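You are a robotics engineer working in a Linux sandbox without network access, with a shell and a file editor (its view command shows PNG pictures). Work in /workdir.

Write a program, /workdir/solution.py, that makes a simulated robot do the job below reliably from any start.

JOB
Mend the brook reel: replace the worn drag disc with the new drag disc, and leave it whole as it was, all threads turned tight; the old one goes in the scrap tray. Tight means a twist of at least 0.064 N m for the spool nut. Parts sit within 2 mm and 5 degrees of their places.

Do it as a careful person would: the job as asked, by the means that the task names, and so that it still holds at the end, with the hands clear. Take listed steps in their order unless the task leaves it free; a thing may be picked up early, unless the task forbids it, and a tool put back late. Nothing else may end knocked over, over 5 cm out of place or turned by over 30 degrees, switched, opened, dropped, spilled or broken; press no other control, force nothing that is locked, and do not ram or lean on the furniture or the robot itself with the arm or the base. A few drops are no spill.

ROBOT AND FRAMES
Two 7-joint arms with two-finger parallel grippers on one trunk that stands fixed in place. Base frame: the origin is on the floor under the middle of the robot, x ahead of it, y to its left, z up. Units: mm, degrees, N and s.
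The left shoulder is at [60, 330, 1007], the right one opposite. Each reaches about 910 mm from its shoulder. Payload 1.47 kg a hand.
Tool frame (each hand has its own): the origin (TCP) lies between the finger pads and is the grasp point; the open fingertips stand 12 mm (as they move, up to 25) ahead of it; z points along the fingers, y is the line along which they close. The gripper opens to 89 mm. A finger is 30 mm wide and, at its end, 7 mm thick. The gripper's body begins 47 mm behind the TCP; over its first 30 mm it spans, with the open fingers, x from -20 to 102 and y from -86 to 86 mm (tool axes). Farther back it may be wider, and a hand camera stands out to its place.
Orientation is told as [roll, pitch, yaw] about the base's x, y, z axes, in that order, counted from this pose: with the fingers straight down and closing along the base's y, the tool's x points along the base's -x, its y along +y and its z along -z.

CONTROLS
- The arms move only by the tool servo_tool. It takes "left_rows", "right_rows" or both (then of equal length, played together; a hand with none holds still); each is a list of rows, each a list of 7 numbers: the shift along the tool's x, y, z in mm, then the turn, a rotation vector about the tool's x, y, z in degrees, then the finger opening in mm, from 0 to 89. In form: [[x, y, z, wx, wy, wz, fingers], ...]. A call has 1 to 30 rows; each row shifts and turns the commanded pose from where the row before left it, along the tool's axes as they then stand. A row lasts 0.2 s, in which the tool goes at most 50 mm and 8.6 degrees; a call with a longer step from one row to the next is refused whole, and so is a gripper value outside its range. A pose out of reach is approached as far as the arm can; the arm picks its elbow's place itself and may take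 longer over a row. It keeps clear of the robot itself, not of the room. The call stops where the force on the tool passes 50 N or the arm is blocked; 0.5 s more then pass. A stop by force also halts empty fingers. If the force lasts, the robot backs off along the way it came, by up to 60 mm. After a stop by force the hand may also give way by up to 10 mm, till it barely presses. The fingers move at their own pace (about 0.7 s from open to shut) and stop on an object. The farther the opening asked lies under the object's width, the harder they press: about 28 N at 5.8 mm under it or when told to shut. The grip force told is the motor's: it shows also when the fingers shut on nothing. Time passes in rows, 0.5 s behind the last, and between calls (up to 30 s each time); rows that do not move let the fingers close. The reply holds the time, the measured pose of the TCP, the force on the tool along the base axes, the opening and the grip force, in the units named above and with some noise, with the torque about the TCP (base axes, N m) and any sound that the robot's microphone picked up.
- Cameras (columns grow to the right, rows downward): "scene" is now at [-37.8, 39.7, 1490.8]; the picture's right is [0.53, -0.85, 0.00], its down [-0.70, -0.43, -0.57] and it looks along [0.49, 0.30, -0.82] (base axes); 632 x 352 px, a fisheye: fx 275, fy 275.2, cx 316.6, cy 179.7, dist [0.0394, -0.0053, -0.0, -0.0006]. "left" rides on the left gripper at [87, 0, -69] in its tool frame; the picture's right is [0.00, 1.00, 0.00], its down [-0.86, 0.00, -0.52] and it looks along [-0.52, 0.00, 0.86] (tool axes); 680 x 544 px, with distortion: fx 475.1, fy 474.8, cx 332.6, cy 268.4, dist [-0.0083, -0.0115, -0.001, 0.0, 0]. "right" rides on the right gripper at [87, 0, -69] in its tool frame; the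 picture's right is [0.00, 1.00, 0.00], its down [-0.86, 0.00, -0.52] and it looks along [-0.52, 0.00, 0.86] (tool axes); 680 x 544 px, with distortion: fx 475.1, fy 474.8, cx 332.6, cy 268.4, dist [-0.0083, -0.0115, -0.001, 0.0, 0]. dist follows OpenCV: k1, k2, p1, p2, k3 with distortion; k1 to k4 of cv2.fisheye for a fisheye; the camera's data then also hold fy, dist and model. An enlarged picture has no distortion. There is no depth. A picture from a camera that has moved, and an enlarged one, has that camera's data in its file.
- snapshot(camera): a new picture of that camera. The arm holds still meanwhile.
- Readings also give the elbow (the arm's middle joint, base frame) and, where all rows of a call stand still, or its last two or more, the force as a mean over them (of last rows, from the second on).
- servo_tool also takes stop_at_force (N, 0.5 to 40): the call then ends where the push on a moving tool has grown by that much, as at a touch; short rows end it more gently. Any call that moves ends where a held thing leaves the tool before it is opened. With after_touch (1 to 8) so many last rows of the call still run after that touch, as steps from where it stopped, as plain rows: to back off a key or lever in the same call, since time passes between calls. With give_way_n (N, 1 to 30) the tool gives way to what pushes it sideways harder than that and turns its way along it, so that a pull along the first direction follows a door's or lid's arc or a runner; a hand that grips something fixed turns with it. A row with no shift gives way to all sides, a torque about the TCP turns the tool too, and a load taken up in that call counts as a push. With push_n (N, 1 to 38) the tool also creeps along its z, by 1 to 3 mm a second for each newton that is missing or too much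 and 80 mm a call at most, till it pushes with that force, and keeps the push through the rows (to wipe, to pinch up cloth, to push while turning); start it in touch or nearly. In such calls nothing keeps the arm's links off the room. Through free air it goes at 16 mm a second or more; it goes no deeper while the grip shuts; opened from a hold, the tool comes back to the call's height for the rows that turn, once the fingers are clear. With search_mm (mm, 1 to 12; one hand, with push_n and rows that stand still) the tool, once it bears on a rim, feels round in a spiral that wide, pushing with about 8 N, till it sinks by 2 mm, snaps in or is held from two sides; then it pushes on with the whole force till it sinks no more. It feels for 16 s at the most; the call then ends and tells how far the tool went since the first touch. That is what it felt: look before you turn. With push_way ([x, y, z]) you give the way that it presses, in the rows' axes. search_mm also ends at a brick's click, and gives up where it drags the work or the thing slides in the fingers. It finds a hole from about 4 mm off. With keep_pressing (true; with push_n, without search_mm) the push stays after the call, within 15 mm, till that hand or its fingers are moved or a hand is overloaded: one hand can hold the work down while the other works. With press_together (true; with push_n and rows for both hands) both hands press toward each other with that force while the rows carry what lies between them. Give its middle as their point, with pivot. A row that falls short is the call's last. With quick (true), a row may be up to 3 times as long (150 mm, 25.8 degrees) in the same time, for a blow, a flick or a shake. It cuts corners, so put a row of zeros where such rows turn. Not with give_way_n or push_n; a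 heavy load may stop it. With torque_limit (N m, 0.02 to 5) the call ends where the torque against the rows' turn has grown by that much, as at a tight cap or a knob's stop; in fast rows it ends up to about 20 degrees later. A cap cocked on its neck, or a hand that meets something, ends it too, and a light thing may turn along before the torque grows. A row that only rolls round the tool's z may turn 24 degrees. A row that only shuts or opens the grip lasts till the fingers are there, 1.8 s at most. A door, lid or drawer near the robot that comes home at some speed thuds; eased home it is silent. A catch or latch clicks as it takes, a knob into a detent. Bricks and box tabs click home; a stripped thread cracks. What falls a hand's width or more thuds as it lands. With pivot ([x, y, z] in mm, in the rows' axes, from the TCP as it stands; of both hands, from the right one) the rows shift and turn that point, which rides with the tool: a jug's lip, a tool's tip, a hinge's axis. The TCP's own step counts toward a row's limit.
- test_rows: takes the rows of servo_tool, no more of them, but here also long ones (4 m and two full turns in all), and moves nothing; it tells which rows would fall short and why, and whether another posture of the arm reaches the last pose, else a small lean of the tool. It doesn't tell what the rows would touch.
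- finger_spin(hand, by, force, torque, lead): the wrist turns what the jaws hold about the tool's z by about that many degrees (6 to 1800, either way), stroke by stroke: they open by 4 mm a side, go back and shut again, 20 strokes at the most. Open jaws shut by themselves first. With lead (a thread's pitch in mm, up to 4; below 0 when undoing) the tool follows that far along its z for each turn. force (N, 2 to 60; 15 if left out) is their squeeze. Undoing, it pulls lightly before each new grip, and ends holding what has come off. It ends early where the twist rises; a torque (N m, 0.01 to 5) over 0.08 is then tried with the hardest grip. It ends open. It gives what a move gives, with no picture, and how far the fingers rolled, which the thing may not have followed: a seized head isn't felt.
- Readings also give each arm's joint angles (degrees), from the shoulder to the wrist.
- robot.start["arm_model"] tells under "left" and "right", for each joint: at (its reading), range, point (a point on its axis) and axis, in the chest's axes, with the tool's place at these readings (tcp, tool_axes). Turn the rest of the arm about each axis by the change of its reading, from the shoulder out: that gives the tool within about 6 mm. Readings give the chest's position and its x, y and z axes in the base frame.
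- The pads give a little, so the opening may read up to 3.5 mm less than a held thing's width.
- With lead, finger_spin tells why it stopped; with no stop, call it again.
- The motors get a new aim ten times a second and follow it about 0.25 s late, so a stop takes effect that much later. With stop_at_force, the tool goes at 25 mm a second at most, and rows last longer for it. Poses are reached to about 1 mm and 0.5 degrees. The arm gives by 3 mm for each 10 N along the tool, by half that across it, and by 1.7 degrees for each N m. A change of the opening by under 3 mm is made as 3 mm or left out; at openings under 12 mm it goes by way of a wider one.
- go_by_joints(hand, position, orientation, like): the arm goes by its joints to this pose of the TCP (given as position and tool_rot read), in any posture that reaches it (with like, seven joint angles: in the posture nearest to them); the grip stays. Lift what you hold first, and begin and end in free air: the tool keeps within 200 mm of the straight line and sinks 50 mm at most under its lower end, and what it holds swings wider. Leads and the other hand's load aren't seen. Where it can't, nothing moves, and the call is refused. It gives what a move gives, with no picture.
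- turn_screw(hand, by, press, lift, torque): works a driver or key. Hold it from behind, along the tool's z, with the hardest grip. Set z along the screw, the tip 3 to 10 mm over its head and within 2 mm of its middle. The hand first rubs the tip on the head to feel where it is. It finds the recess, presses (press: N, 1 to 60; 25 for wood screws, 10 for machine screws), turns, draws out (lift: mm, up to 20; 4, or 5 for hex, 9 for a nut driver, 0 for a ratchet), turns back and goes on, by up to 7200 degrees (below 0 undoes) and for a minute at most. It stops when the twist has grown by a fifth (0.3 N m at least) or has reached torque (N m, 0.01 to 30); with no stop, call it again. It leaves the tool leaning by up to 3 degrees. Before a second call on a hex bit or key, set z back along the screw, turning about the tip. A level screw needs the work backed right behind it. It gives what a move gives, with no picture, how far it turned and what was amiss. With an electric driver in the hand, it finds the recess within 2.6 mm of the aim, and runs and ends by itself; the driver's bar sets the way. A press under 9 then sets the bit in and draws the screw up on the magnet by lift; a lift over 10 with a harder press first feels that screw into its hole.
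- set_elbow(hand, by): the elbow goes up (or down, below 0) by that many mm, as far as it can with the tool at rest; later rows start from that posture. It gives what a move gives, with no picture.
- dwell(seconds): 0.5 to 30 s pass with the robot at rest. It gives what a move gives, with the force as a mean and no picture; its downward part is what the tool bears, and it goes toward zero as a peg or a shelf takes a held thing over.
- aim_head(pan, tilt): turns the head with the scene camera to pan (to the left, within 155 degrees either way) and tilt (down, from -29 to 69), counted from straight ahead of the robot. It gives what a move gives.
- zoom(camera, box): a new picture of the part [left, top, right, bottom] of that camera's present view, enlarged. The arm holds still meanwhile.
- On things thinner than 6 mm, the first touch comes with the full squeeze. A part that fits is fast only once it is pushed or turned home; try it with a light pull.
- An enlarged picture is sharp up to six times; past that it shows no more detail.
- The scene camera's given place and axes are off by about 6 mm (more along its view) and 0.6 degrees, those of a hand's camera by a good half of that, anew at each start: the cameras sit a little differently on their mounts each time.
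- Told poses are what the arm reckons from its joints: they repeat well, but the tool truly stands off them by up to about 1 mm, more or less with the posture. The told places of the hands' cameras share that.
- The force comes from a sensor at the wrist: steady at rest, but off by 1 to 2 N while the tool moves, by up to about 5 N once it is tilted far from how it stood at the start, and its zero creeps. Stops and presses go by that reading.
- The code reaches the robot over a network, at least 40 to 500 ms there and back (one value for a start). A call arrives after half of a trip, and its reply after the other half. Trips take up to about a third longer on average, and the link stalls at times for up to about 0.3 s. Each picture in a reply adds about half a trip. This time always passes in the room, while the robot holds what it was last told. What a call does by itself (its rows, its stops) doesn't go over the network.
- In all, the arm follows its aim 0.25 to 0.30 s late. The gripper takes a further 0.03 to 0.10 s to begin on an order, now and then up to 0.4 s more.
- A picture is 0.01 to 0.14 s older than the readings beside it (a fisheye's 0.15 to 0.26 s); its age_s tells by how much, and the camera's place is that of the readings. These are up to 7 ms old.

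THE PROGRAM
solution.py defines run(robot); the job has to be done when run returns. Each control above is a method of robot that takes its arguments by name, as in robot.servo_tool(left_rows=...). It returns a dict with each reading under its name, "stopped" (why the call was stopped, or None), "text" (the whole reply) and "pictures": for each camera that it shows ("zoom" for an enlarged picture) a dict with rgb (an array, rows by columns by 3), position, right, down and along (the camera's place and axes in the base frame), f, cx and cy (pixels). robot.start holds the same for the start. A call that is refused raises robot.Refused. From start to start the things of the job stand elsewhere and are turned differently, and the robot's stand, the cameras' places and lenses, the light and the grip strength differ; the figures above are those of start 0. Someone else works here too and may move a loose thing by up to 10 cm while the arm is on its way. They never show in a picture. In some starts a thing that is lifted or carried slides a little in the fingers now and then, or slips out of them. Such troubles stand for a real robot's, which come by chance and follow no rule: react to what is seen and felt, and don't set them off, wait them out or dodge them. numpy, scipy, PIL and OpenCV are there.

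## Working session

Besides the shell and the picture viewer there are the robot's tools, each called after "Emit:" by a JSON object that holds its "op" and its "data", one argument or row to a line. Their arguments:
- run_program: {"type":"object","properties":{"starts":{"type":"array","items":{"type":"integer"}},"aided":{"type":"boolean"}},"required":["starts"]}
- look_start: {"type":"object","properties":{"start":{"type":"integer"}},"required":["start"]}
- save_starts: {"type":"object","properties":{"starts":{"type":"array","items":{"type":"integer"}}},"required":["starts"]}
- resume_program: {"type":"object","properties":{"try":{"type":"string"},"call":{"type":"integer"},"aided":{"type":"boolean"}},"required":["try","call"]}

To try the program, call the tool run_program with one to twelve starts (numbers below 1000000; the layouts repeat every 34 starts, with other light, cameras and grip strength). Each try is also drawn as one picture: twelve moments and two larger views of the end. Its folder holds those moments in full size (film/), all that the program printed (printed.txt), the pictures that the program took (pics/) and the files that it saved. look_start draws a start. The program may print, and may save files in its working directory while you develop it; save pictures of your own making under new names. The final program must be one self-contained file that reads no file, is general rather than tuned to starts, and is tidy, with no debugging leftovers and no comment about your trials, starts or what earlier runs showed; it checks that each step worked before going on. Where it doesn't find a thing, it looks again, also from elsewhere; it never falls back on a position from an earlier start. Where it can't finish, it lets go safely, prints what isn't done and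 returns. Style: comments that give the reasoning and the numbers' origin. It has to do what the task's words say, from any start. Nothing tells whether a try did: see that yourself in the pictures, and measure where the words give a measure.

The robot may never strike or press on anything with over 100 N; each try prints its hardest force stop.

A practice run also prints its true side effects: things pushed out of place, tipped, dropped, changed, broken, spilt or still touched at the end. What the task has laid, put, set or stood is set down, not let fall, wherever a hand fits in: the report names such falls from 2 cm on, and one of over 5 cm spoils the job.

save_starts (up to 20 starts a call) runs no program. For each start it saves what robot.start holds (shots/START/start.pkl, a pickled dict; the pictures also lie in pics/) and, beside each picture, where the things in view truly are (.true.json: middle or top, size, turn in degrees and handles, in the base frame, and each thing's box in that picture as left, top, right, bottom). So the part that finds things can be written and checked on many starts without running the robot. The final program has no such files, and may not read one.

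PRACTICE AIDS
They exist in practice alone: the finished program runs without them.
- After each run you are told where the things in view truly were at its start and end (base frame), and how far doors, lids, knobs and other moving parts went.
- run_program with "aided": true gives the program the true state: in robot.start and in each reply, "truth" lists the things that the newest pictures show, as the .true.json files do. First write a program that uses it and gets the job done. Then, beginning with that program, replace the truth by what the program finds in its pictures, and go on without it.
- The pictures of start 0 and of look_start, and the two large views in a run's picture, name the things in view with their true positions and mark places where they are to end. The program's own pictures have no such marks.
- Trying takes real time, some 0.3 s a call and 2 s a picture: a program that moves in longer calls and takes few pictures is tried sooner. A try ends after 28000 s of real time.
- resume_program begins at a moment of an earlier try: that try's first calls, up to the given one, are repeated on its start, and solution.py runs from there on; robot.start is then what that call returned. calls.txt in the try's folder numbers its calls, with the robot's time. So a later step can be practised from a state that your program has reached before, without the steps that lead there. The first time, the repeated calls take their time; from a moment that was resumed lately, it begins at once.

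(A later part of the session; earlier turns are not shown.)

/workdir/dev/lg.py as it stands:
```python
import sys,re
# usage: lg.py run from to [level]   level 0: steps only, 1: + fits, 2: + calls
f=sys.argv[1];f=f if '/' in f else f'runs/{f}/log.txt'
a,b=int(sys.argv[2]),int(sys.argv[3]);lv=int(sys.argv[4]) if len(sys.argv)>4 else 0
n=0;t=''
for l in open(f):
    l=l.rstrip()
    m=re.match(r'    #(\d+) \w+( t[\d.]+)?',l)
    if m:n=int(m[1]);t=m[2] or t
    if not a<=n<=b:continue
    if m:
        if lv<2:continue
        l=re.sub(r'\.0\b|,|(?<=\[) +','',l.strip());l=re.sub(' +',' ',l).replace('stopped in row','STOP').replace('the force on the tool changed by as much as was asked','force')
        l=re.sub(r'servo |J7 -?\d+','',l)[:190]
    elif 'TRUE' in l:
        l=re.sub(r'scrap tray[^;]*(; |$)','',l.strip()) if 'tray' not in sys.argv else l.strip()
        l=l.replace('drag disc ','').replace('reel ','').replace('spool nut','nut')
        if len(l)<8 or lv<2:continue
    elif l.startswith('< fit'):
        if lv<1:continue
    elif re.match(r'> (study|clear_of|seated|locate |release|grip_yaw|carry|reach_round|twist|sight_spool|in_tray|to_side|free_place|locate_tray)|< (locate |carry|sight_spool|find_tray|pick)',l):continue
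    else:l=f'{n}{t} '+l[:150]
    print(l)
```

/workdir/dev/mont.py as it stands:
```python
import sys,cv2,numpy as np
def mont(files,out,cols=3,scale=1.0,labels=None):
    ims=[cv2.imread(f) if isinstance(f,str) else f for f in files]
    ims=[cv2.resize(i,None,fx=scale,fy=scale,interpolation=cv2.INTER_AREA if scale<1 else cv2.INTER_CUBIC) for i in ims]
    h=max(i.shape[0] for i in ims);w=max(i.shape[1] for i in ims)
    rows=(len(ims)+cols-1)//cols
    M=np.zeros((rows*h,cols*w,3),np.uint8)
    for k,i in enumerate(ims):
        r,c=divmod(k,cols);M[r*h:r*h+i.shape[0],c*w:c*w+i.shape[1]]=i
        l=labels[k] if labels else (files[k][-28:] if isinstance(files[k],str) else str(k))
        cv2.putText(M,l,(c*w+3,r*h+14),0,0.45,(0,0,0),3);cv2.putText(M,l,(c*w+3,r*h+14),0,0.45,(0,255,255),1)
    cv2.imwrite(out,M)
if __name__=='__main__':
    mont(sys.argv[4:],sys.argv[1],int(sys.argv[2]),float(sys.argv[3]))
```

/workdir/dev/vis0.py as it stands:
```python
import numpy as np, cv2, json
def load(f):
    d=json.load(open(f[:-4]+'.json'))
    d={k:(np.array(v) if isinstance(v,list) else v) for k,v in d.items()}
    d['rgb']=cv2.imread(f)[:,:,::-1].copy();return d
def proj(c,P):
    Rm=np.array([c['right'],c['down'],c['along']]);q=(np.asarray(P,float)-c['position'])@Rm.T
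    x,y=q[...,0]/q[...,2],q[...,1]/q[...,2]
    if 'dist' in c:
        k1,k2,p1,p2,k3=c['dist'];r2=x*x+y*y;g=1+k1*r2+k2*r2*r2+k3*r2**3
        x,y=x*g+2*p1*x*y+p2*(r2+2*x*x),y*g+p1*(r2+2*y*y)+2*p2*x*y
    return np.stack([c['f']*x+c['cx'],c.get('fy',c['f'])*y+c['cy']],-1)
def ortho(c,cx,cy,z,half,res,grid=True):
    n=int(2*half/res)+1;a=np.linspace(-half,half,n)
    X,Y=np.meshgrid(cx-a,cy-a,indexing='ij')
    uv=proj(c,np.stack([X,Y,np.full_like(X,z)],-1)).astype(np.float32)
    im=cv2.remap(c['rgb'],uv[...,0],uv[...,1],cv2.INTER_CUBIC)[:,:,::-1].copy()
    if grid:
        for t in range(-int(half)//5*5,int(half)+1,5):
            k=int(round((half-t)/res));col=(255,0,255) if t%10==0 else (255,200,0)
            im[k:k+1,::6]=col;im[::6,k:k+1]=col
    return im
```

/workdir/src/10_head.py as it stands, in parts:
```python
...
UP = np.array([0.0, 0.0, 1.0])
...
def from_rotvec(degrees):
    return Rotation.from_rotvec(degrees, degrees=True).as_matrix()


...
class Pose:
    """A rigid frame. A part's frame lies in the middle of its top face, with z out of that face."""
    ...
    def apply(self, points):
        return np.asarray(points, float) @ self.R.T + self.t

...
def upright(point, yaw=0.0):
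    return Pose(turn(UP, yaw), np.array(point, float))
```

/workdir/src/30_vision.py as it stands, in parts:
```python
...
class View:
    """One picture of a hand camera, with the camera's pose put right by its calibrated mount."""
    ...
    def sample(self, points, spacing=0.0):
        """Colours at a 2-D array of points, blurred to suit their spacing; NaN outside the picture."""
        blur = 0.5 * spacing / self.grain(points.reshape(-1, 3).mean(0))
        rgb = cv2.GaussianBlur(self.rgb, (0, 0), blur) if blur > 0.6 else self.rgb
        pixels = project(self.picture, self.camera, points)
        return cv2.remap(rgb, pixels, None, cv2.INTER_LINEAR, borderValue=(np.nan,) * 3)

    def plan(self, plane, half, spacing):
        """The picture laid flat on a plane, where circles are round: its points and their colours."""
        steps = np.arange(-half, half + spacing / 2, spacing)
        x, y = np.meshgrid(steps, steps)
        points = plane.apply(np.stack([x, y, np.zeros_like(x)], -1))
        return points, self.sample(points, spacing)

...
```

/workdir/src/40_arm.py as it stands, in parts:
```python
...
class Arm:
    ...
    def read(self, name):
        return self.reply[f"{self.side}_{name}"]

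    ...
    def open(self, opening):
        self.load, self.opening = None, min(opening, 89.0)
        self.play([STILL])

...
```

```bash
cd /workdir && python3 dev/lg.py 017_start0 354 396 2 | grep -v "^< fit" | cut -c1-150; ls runs/017_start14/film
```

```text
#354 zoom real 801
354 t514.6 > pick right nut P(636.6 -57.7 748.1 y0.0 t0.0)
354 t514.6 < grip_yaw  = -3.71
#355 t515.8 r n2 [70.9 9. 24. -0.4 -0.3 12.6] [635.9 -56.8 818.8] [0.2 -0.2 -3.8] F[-0.1 0.2 0.4] T0.02 w24.7/0.1 
#356 t517 r n2 [-0.6 -1. 39.4 0.2 0.2 -0.1] [637.3 -58.1 780.2] [0 -0.1 -3.9] F[-0.2 0.2 0.4] T0 w24.7/0.1 
#357 t518.9 r n7 [0.7 0.3 16.3 -0. 0.1 -0.2] [636.3 -57.1 763.3] [0 -0.1 -3.9] F[0 0.1 0.5] T0.02 w24.7/0.1 
#358 t520.1 r n2 [0. 0. 0. 0. 0. 0.] [636.6 -57.3 763.7] [0 -0.1 -3.4] F[0.1 -0.1 0.8] T0.02 w16.1/25.9 
TRUE nut 636 -57 739 12 1
#359 zoom real 808
359 t520.1 > thread_on right 60.30 A
#360 t522.2 r n7 [-0.1 0. -53. 0. 0. 0. ] [636.6 -57.5 817.1] [0 0 -3.4] F[0.1 0 0.3] T0.01 w16.1/26.2 
TRUE nut 636 -57 793 12 1
#361 t524.1 r n6 [-76.4 4.7 0.4 0. 0. -3.6] [712.7 -55.9 816] [0 0.2 -0.2] F[0 0 0.1] T0.02 w16.1/26 
TRUE nut 712 -56 792 15 1
361 t524.1 > check_grasp right
#362 zoom real 814
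#363 t525 r n1 [-0.4 0.5 7.3 0. -0.2 -0.4] [713.6 -55.5 809.4] [0 0.1 0.3] F[0 -0.1 0.8] T0.01 w16.1/25.3 
TRUE nut 713 -55 785 15 1
#364 t525.8 r n1 [0.3 0.1 0.5 -0. -0.1 0.1] [713.3 -55.5 807.9] [0 0.2 0.3] F[-0.3 -0.2 0.4] T0.01 w16.1/25.7 
TRUE nut 713 -55 783 15 1
#365 t526.6 r n1 [0.1 0.1 -0.5 -0. -0.2 0.1] [712.4 -55.3 808.2] [-0.2 -0.5 -0.2] F[0.1 0.2 0.3] T0.02 w16.1/26.2 
TRUE nut 712 -55 784 15 1
#366 t527.4 r n1 [-0.5 -0.1 -0.3 -0.2 0.5 -0.4] [713.1 -55.7 809.6] [0 0.2 0.3] F[0.1 0.1 0.6] T0.01 w16.1/25.5 
TRUE nut 712 -56 785 15 1
#367 t528.2 r n1 [-0. 0.2 0.6 -0. -0.2 0.1] [713.1 -55.2 807.8] [0 0.2 0.3] F[0.4 0 0.1] T0.01 w16.1/25.8 
TRUE nut 713 -55 783 16 1
#368 t530.4 r n8 [-0. -0.2 6.3 -0. -0.2 0.1] [713.8 -54.9 806.3] [0.3 -0.5 0.3] F[-0.1 -0.1 4.8] T0.03 w16.1/25.2 
TRUE nut 713 -54 782 16 0
#369 t531.1 r n1 [-0. 0. -5.4 0. 0. 0. ] [713.4 -55 808.1] [0.3 -0.3 -0.1] F[0.1 -0.2 0.4] T0.01 w16.1/25.3 
TRUE nut 713 -55 784 15 0
369 t531.1 ! thread_on Mishap('the spool nut does not go onto the spindle')
369 t531.1 ! to_spindle Mishap('the spool nut does not go onto the spindle')
369 t531.1 > recover the spool nut does not go onto the spindle
369 t531.1 > let_go right
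#370 t532.9 r n6 [76.8 -2.9 -0.4 0. 0. 0. ] [636.3 -57.9 808.5] [0.2 -0.2 -0.2] F[-0.1 -0.1 0.2] T0.01 w16.1/25.1 
TRUE nut 636 -58 784 15 0
#371 t537.7 r n22 [0.2 -0.2 53.1 0. 0. 0. ] [636.9 -57.5 763.7] [0.2 -0.2 -0.2] F[0.2 -0.1 0.9] T0.02 w16.1/25.7  ['STOP 21 (right hand): force; the c
TRUE nut 636 -57 739 15 0
#372 t538.6 r n1 [0. 0. 0. 0. 0. 0.] [636.8 -57.5 763.6] [0.2 -0.2 -0.2] F[0 0 0.4] T0.03 w24.7/0.1 
#373 t540.4 r n6 [-0.2 0.2 -55.5 0. 0. 0. ] [636.4 -57.9 819.4] [0.2 -0.2 -0.2] F[0.1 0 0.1] T0.01 w24.7/0 
#374 t541.6 r n3 [-12.1 -27.2 -13.7 0.2 0.2 -11.5] [649.8 -85.1 833.6] [0 0.1 11.6] F[0 0 0.3] T0.01 w88.8/0.1 
#375 zoom real 839
#376 t542.9 r n3 [14.3 58.8 0.5 -0. -0.1 0.3] [624.3 -30.2 832.1] [-0.1 -0.2 11] F[0.1 -0.1 0.2] T0 w88.8/0.1 
#377 zoom real 842
377 t542.9 < study  = P(636.6 -58.2 748.1 y0.0 t0.0)
377 t542.9 > to_spindle nut P(636.6 -58.2 748.1 y0.0 t0.0) right
377 t542.9 > sight_spindle
#378 t544.5 r n4 [-76.9 -42.3 -10.8 -0.1 0.2 2.2] [708.1 -57.9 843.2] [0 0.1 9.1] F[0.2 0.1 0.2] T0.01 w88.8/0.1 
#379 zoom real 844
379 t544.5 > pick right nut P(636.6 -58.2 748.1 y0.0 t0.0)
379 t544.5 < grip_yaw  = -3.75
#380 t545.7 r n2 [71. 7. 24.2 -0. -0.1 12.8] [635.9 -58 818.9] [0 0.1 -3.9] F[0 -0.1 0.2] T0 w24.5/0.1 
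#381 t546.9 r n2 [-0.8 -0.1 39.5 0. -0.1 -0.2] [636.9 -57.7 779.8] [0.1 0.1 -3.8] F[-0.1 0.1 0.3] T0.02 w24.5/0.1 
#382 t548.9 r n7 [0.3 -0.5 15.9 0.1 -0.1 -0.1] [636.6 -58.8 764.1] [-0.1 -0.4 -3.8] F[-0.3 0 0.4] T0.02 w24.5/0 
#383 t550 r n2 [0. 0. 0. 0. 0. 0.] [636.7 -58.6 763] [-0.2 -0.4 -3.8] F[0 0.1 0.4] T0.02 w16.1/26.8 
TRUE nut 636 -58 739 15 0
#384 zoom real 850
384 t550.0 > thread_on right 60.30 A
#385 t552.1 r n7 [-0.4 -0.2 -53.3 0. 0. 0. ] [636.9 -58.8 816.6] [-0.2 -0.4 -3.8] F[-0.1 0 0.1] T0.02 w16.1/26.9 
TRUE nut 637 -58 792 15 0
#386 t554.1 r n6 [-75.3 6.1 0.5 -0.2 0.4 -4. ] [712.2 -55.1 816.2] [0.3 0.1 0.3] F[0 -0.1 0] T0.01 w16.1/27.3 
TRUE nut 712 -55 792 19 1
386 t554.1 > check_grasp right
#387 zoom real 856
#388 t555 r n1 [-0.2 -0.5 7.9 0.3 -0.1 0.1] [712.9 -56.2 808.5] [-0.1 -0.1 0.3] F[-0.2 -0.1 0.4] T0.01 w16.1/27.4 
TRUE nut 712 -56 784 19 0
#389 t555.7 r n1 [0.3 0.4 0.1 -0.1 0.1 0.1] [712.4 -55.4 807.9] [-0.2 -0.1 0.3] F[0 -0.1 0.4] T0.01 w16.1/27.4 
TRUE nut 712 -55 784 19 0
#390 t558.1 r n9 [0. -0.1 6.8 -0.2 0.1 0.1] [712.5 -55.4 803.5] [0 0 0] F[-1.4 -0.3 3.2] T0.02 w16.1/27.3 
TRUE new 712 -55 746 -28 0; spool 712 -55 759 -131 0; nut 712 -55 779 19 0
#391 t558.9 r n1 [0. 0. -7.8 0. 0. 0. ] [712.5 -55.3 808.5] [0.1 0.1 0] F[0.2 -0.1 -1] T0.02 w16.1/27 
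TRUE new 712 -55 751 -28 1; spool 712 -55 764 -131 1; nut 712 -55 784 19 1; frame 718 -55 759 -90 1
391 t558.9 ! thread_on Mishap('the spool nut does not go onto the spindle')
391 t558.9 ! to_spindle Mishap('the spool nut does not go onto the spindle')
391 t558.9 > recover the spool nut does not go onto the spindle
391 t558.9 > let_go right
#392 t560.8 r n6 [75.9 -2.9 0.1 0. 0. 0. ] [636.1 -58.4 808.4] [0.3 0.5 -0.2] F[0 -0.1 -1.1] T0.01 w15.6/27.8 
TRUE new 670 -58 773 -59 70; spool 657 -58 778 -107 70; nut 639 -58 785 48 70; frame 665 -58 782 -90 70
#393 t562.4 r n22 [-0.5 -0.3 53. 0. 0. 0. ] [636.3 -57.9 801.4] [0.3 0.4 -0.1] F[0.2 0.3 0.1] T0.02 w15.6/27.6  ['STOP 5 (right hand): force; the comm
TRUE new 670 -57 766 -59 70; spool 657 -57 771 -107 70; nut 638 -57 778 48 70; frame 664 -57 775 -90 70
#394 t563.4 r n1 [0. 0. 0. 0. 0. 0.] [636.2 -57.8 801.3] [0.3 0.4 -0.1] F[-0.2 0 0.2] T0.02 w25.2/0 
TRUE new 668 -57 766 -66 76; spool 656 -57 769 -102 76; nut 636 -57 775 57 76; frame 662 -57 775 -90 76
#395 t564.4 r n2 [0.1 0.1 -17.8 0. 0. 0. ] [636.4 -58.3 819.6] [0.3 0.4 -0.1] F[-0.2 0 0.1] T0.01 w25.2/0 
TRUE new 666 -57 766 -71 79; spool 653 -57 768 -100 79; nut 633 -57 772 66 81; frame 659 -57 774 -90 81
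#396 t565.6 r n3 [-11.3 -27.2 -13.7 0.3 -0.4 -11.4] [648.7 -85.2 833] [-0.2 0 11.2] F[0 0.1 0.3] T0.02 w88.8/0 
TRUE new 654 -55 762 -117 101; spool 641 -54 760 -86 101; nut 621 -51 756 108 101; frame 645 -54 767 -97 101
00_0s.png
01_25s.png
02_52s.png
03_74s.png
04_99s.png
05_127s.png
06_152s.png
07_193s.png
08_245s.png
09_307s.png
10_384s.png
11_458s.png
```

View /workdir/runs/017_start14/film.png

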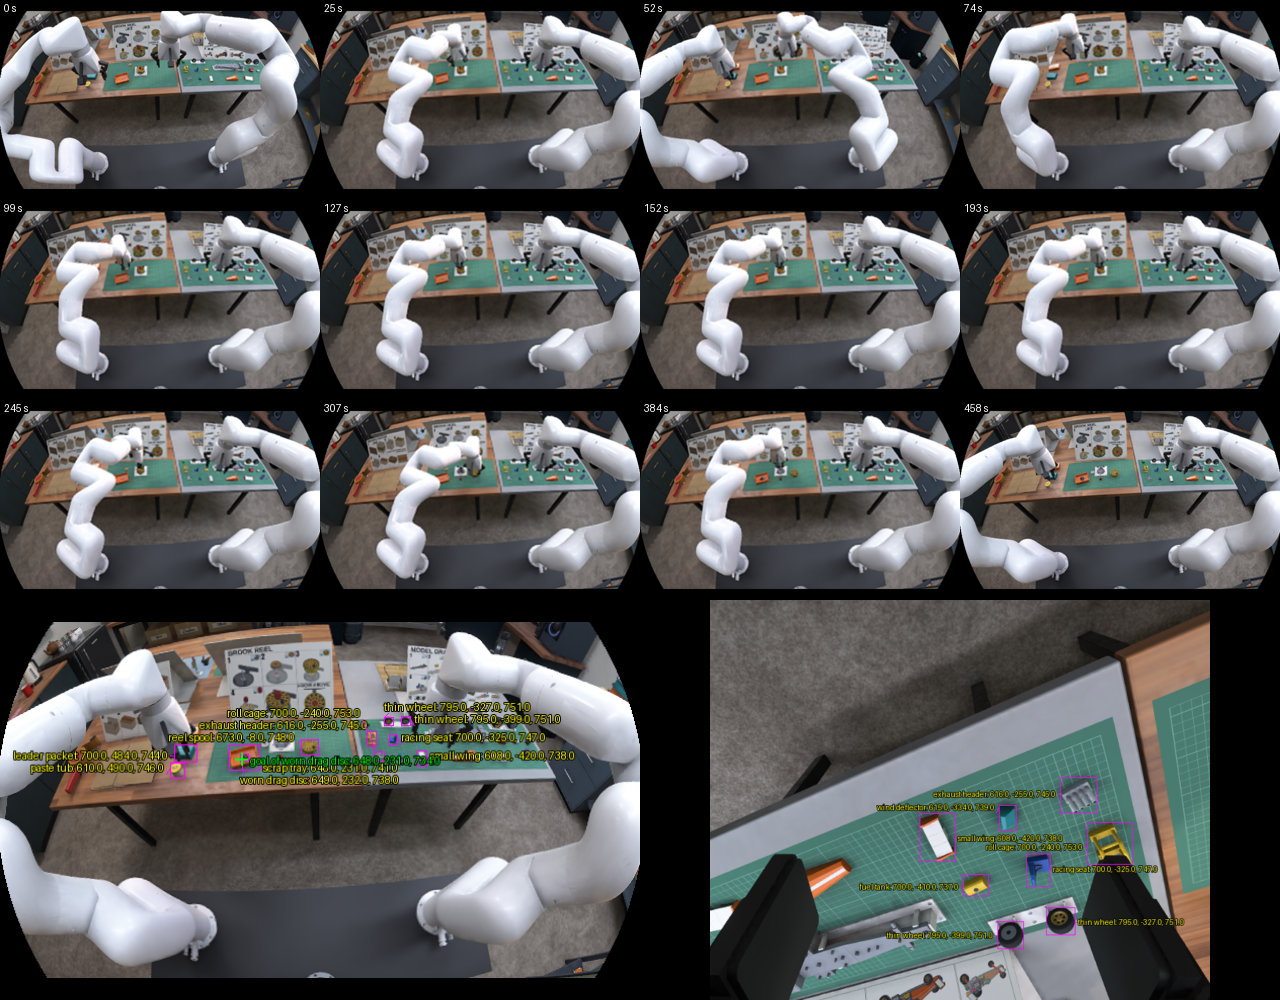

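```bash
cd /workdir && ls runs/017_start14/pics | tail -12 | tr '\n' ' '; cat shots/0/pics/*left*.true.json 2>/dev/null | head -c 2500; cat dev/V.py
```

```text
238_zoom.json 238_zoom.png 251_zoom.json 251_zoom.png 253_zoom.json 253_zoom.png 255_zoom.json 255_zoom.png 261_zoom.json 261_zoom.png 265_zoom.json 265_zoom.png {"time_s": 0.0, "things": [{"name": "new drag disc", "centre": [662.0, -185.0, 734.0], "size": [30.0, 30.0, 8.0], "yaw": 69.0, "tilt": 0, "foot_top_z": [730.0, 738.0], "box": [-22, 340, -10, 365]}, {"name": "reel spool", "centre": [710.0, -55.0, 759.0], "size": [59.0, 59.0, 37.0], "yaw": -130.0, "tilt": 0, "foot_top_z": [741.0, 778.0], "box": [64, 373, 92, 408]}, {"name": "spool nut", "centre": [710.0, -55.0, 775.0], "size": [16.0, 16.0, 18.0], "yaw": -90.0, "tilt": 0, "foot_top_z": [766.0, 784.0]}, {"name": "scrap tray", "top": [649.0, 141.0, 734.0], "size": [92.0, 72.0], "yaw": -73.0}, {"name": "paste tub", "centre": [610.0, 340.0, 746.0], "size": [45.0, 45.0, 32.0], "yaw": -78.0, "tilt": 0, "foot_top_z": [730.0, 762.0], "box": [467, 288, 524, 346]}, {"name": "scrap tray", "centre": [649.0, 141.0, 741.0], "size": [100.0, 80.0, 22.0], "yaw": -73.0, "tilt": 0, "foot_top_z": [730.0, 752.0], "box": [225, 300, 344, 390]}, {"name": "exhaust header", "centre": [616.0, -405.0, 745.0], "size": [30.0, 16.0, 29.0], "yaw": -80.0, "tilt": 0, "foot_top_z": [730.0, 759.0]}, {"name": "leader packet", "centre": [700.0, 334.0, 744.0], "size": [80.0, 52.0, 28.0], "yaw": -98.0, "tilt": 0, "foot_top_z": [730.0, 758.0], "box": [428, 352, 522, 415]}]}import sys,glob,json,time,os
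sys.path.insert(0,'/workdir/dev')
from vis0 import load
from mont import mont
for _f in sorted(glob.glob('/workdir/src/*.py')): exec(compile(open(_f).read(),_f,'exec'))
np.set_printoptions(precision=2,suppress=True,linewidth=200)
I=Pose(np.eye(3),np.zeros(3))
def bgr(v): return np.clip(v.rgb,0,255).astype(np.uint8)[:,:,::-1].copy()
def dotsat(v,P,im,col=(255,0,255)):
    for u in project(v.picture,v.camera,np.array(P)): cv2.circle(im,(int(u[0]*8),int(u[1]*8)),8,col,-1,cv2.LINE_AA,3)
    return im
def draw(v,part,pose,col=(255,0,255),im=None):
    im=bgr(v) if im is None else im
    r,o=ring_points(part,1.0,pose.inverse().apply(v.camera.t));return dotsat(v,pose.apply(np.c_[r[:,:2]+o*r[:,2:3],0*r[:,0]]),im,col)
```

```bash
cd /workdir && cat dev/vis0.py | head -20; grep -h "calibrate \|foot_dir" runs/017_start*/log.txt | cut -c1-140; cat > dev/t5.py <<'E'
exec(open('/workdir/dev/V.py').read())
import re
ims=[]
for run in ('017_start0','017_start14'):
    L=open(f'runs/{run}/log.txt').read()
    c=re.findall(r'< calibrate \[(.*?)\] \[(.*?)\] P\((.*?) y',L)[1]
    m=Pose(from_rotvec(np.array(c[1].split(),float)/10),np.array(c[0].split(),float));p=np.array(c[2].split(),float)
    fs=sorted(glob.glob(f'runs/{run}/pics/*zoom.png'))[2:8]
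    for f in fs:
        v=View(load(f),m);pts,rgb=v.plan(upright(p-UP*31),65,0.6)
        ims.append(np.nan_to_num(rgb).astype(np.uint8)[::-1,:,::-1])
cv2.imwrite('dev/o.png',np.vstack([np.hstack(ims[:6]),np.hstack(ims[6:])]))
E
python3 dev/t5.py
```

```text
import numpy as np, cv2, json
def load(f):
    d=json.load(open(f[:-4]+'.json'))
    d={k:(np.array(v) if isinstance(v,list) else v) for k,v in d.items()}
    d['rgb']=cv2.imread(f)[:,:,::-1].copy();return d
def proj(c,P):
    Rm=np.array([c['right'],c['down'],c['along']]);q=(np.asarray(P,float)-c['position'])@Rm.T
    x,y=q[...,0]/q[...,2],q[...,1]/q[...,2]
    if 'dist' in c:
        k1,k2,p1,p2,k3=c['dist'];r2=x*x+y*y;g=1+k1*r2+k2*r2*r2+k3*r2**3
        x,y=x*g+2*p1*x*y+p2*(r2+2*x*x),y*g+p1*(r2+2*y*y)+2*p2*x*y
    return np.stack([c['f']*x+c['cx'],c.get('fy',c['f'])*y+c['cy']],-1)
def ortho(c,cx,cy,z,half,res,grid=True):
    n=int(2*half/res)+1;a=np.linspace(-half,half,n)
    X,Y=np.meshgrid(cx-a,cy-a,indexing='ij')
    uv=proj(c,np.stack([X,Y,np.full_like(X,z)],-1)).astype(np.float32)
    im=cv2.remap(c['rgb'],uv[...,0],uv[...,1],cv2.INTER_CUBIC)[:,:,::-1].copy()
    if grid:
        for t in range(-int(half)//5*5,int(half)+1,5):
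            k=int(round((half-t)/res));col=(255,0,255) if t%10==0 else (255,200,0)
< calibrate [2.  2.7 2.2] [-4.6  0.2  1.5] P(710.0 -56.3 770.8 y-130.1 t0.0) 0.077
< calibrate [2.  0.5 6.2] [-4.2  0.5  1.6] P(710.1 -56.2 766.1 y-130.1 t0.0) 0.078
< foot_direction [710.1 -56.2 735.1] = -179.85
< calibrate [-3.1  2.9 -2. ] [-3.2  1.   4.7] P(710.1 -56.2 766.1 y-130.1 t0.0) 0.049
< calibrate [-0.7  1.5  1.8] [ 1.5 -0.1  2.6] P(709.7 94.9 757.9 y-130.2 t0.0) 0.089
< calibrate [-0.9  5.7 -5.3] [1.3 0.8 1.9] P(709.7 94.9 766.2 y-130.1 t0.0) 0.082
< foot_direction [709.7  94.9 735.2] = -179.80
< calibrate [0.3 2.6 2.4] [-0.7  2.3 -2.8] P(709.7 94.9 766.2 y-130.1 t0.0) 0.079
< calibrate [-1.6 -4.7 -2.6] [-0.6  2.2  0.2] P(710.2 -55.3 759.8 y-130.1 t0.0) 0.104
< calibrate [-1.6 -1.2 -8.2] [-0.5  2.2  0.1] P(710.2 -55.3 766.4 y-130.1 t0.0) 0.103
< foot_direction [710.2 -55.3 735.4] = -179.76
< calibrate [-0.7  0.4 -6.3] [ 1.9  2.2 -2.9] P(710.2 -55.3 766.4 y-130.1 t0.0) 0.025
< calibrate [-1.8  0.8  0.1] [7.1 2.9 5.8] P(710.6 94.0 756.3 y-130.3 t0.0) 0.086
< calibrate [-1.6  5.9 -8.4] [6.8 2.2 5.8] P(710.6 94.0 766.3 y-130.3 t0.0) 0.086
< foot_direction [710.6  94.  735.3] = 179.83
< calibrate [3.4 0.8 1.8] [1.3 1.7 3.6] P(710.6 94.0 766.3 y-130.3 t0.0) 0.083
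```

View /workdir/dev/o.png

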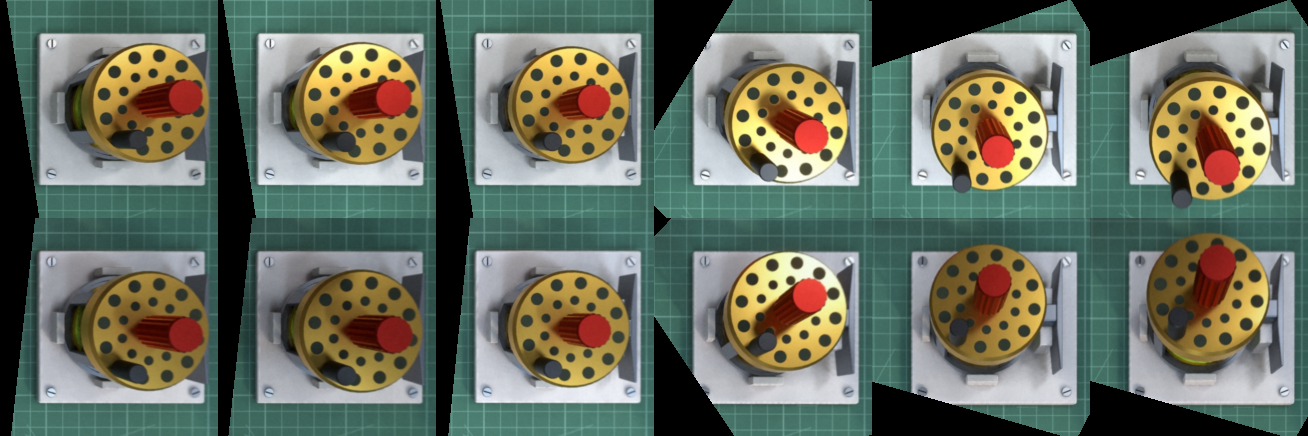

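```bash
cd /workdir && cat > dev/t5.py <<'E'
exec(open('/workdir/dev/V.py').read())
import re
for run in ('016_start1','017_start0','017_start14','017_start17','017_start32'):
    L=open(f'runs/{run}/log.txt').read()
    c=re.findall(r'< calibrate \[(.*?)\] \[(.*?)\] P\((.*?) y',L)[1]
    m=Pose(from_rotvec(np.array(c[1].split(),float)/10),np.array(c[0].split(),float));p=np.array(c[2].split(),float)
    vs=[View(load(f),m) for f in sorted(glob.glob(f'runs/{run}/pics/*zoom.png'))[2:8]]
    for h,r in ((5,47),(12,45),(18,43),(18,45),(22,43)):
        out=[]
        for a in (0,90,180,270):
            strip=upright(p-UP*(36-h),a).apply([[(r,y,0) for y in range(-20,21,2)]])
            out.append(np.nanmedian([v.sample(strip).max(-1) for v in vs]))
        print(run[4:],h,r,np.round(out),end=' | ')
    print()
E
python3 dev/t5.py; grep -h -A4 "> check_grasp" runs/01[67]*/log.txt | grep "True True" | head
```

```text
start1 5 47 [144.  96.  94.  97.] | start1 12 45 [106.  92.  78. 164.] | start1 18 43 [158. 154. 166. 163.] | start1 18 45 [147.  97.  95. 168.] | start1 22 43 [211.  99. 155. 168.] | 
start0 5 47 [172.  92. 103. 109.] | start0 12 45 [158. 106.  93. 110.] | start0 18 43 [153. 152. 174. 186.] | start0 18 45 [166. 124. 108. 118.] | start0 22 43 [162. 142. 166. 124.] | 
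start14 5 47 [132.  82.  86.  97.] | start14 12 45 [131.  77.  77. 171.] | start14 18 43 [130.  86. 150. 162.] | start14 18 45 [140.  82.  99. 167.] | start14 22 43 [189.  79. 140. 171.] | 
start17 5 47 [137.  70.  79.  89.] | start17 12 45 [130. 116.  70.  87.] | start17 18 43 [124. 112. 147. 132.] | start17 18 45 [136. 115.  86.  90.] | start17 22 43 [152. 113. 142.  89.] | 
start32 5 47 [141.  90.  92.  97.] | start32 12 45 [135.  86.  84. 161.] | start32 18 43 [141.  92. 156. 154.] | start32 18 45 [141.  91. 106. 157.] | start32 22 43 [189.  89. 150. 154.] | 
```

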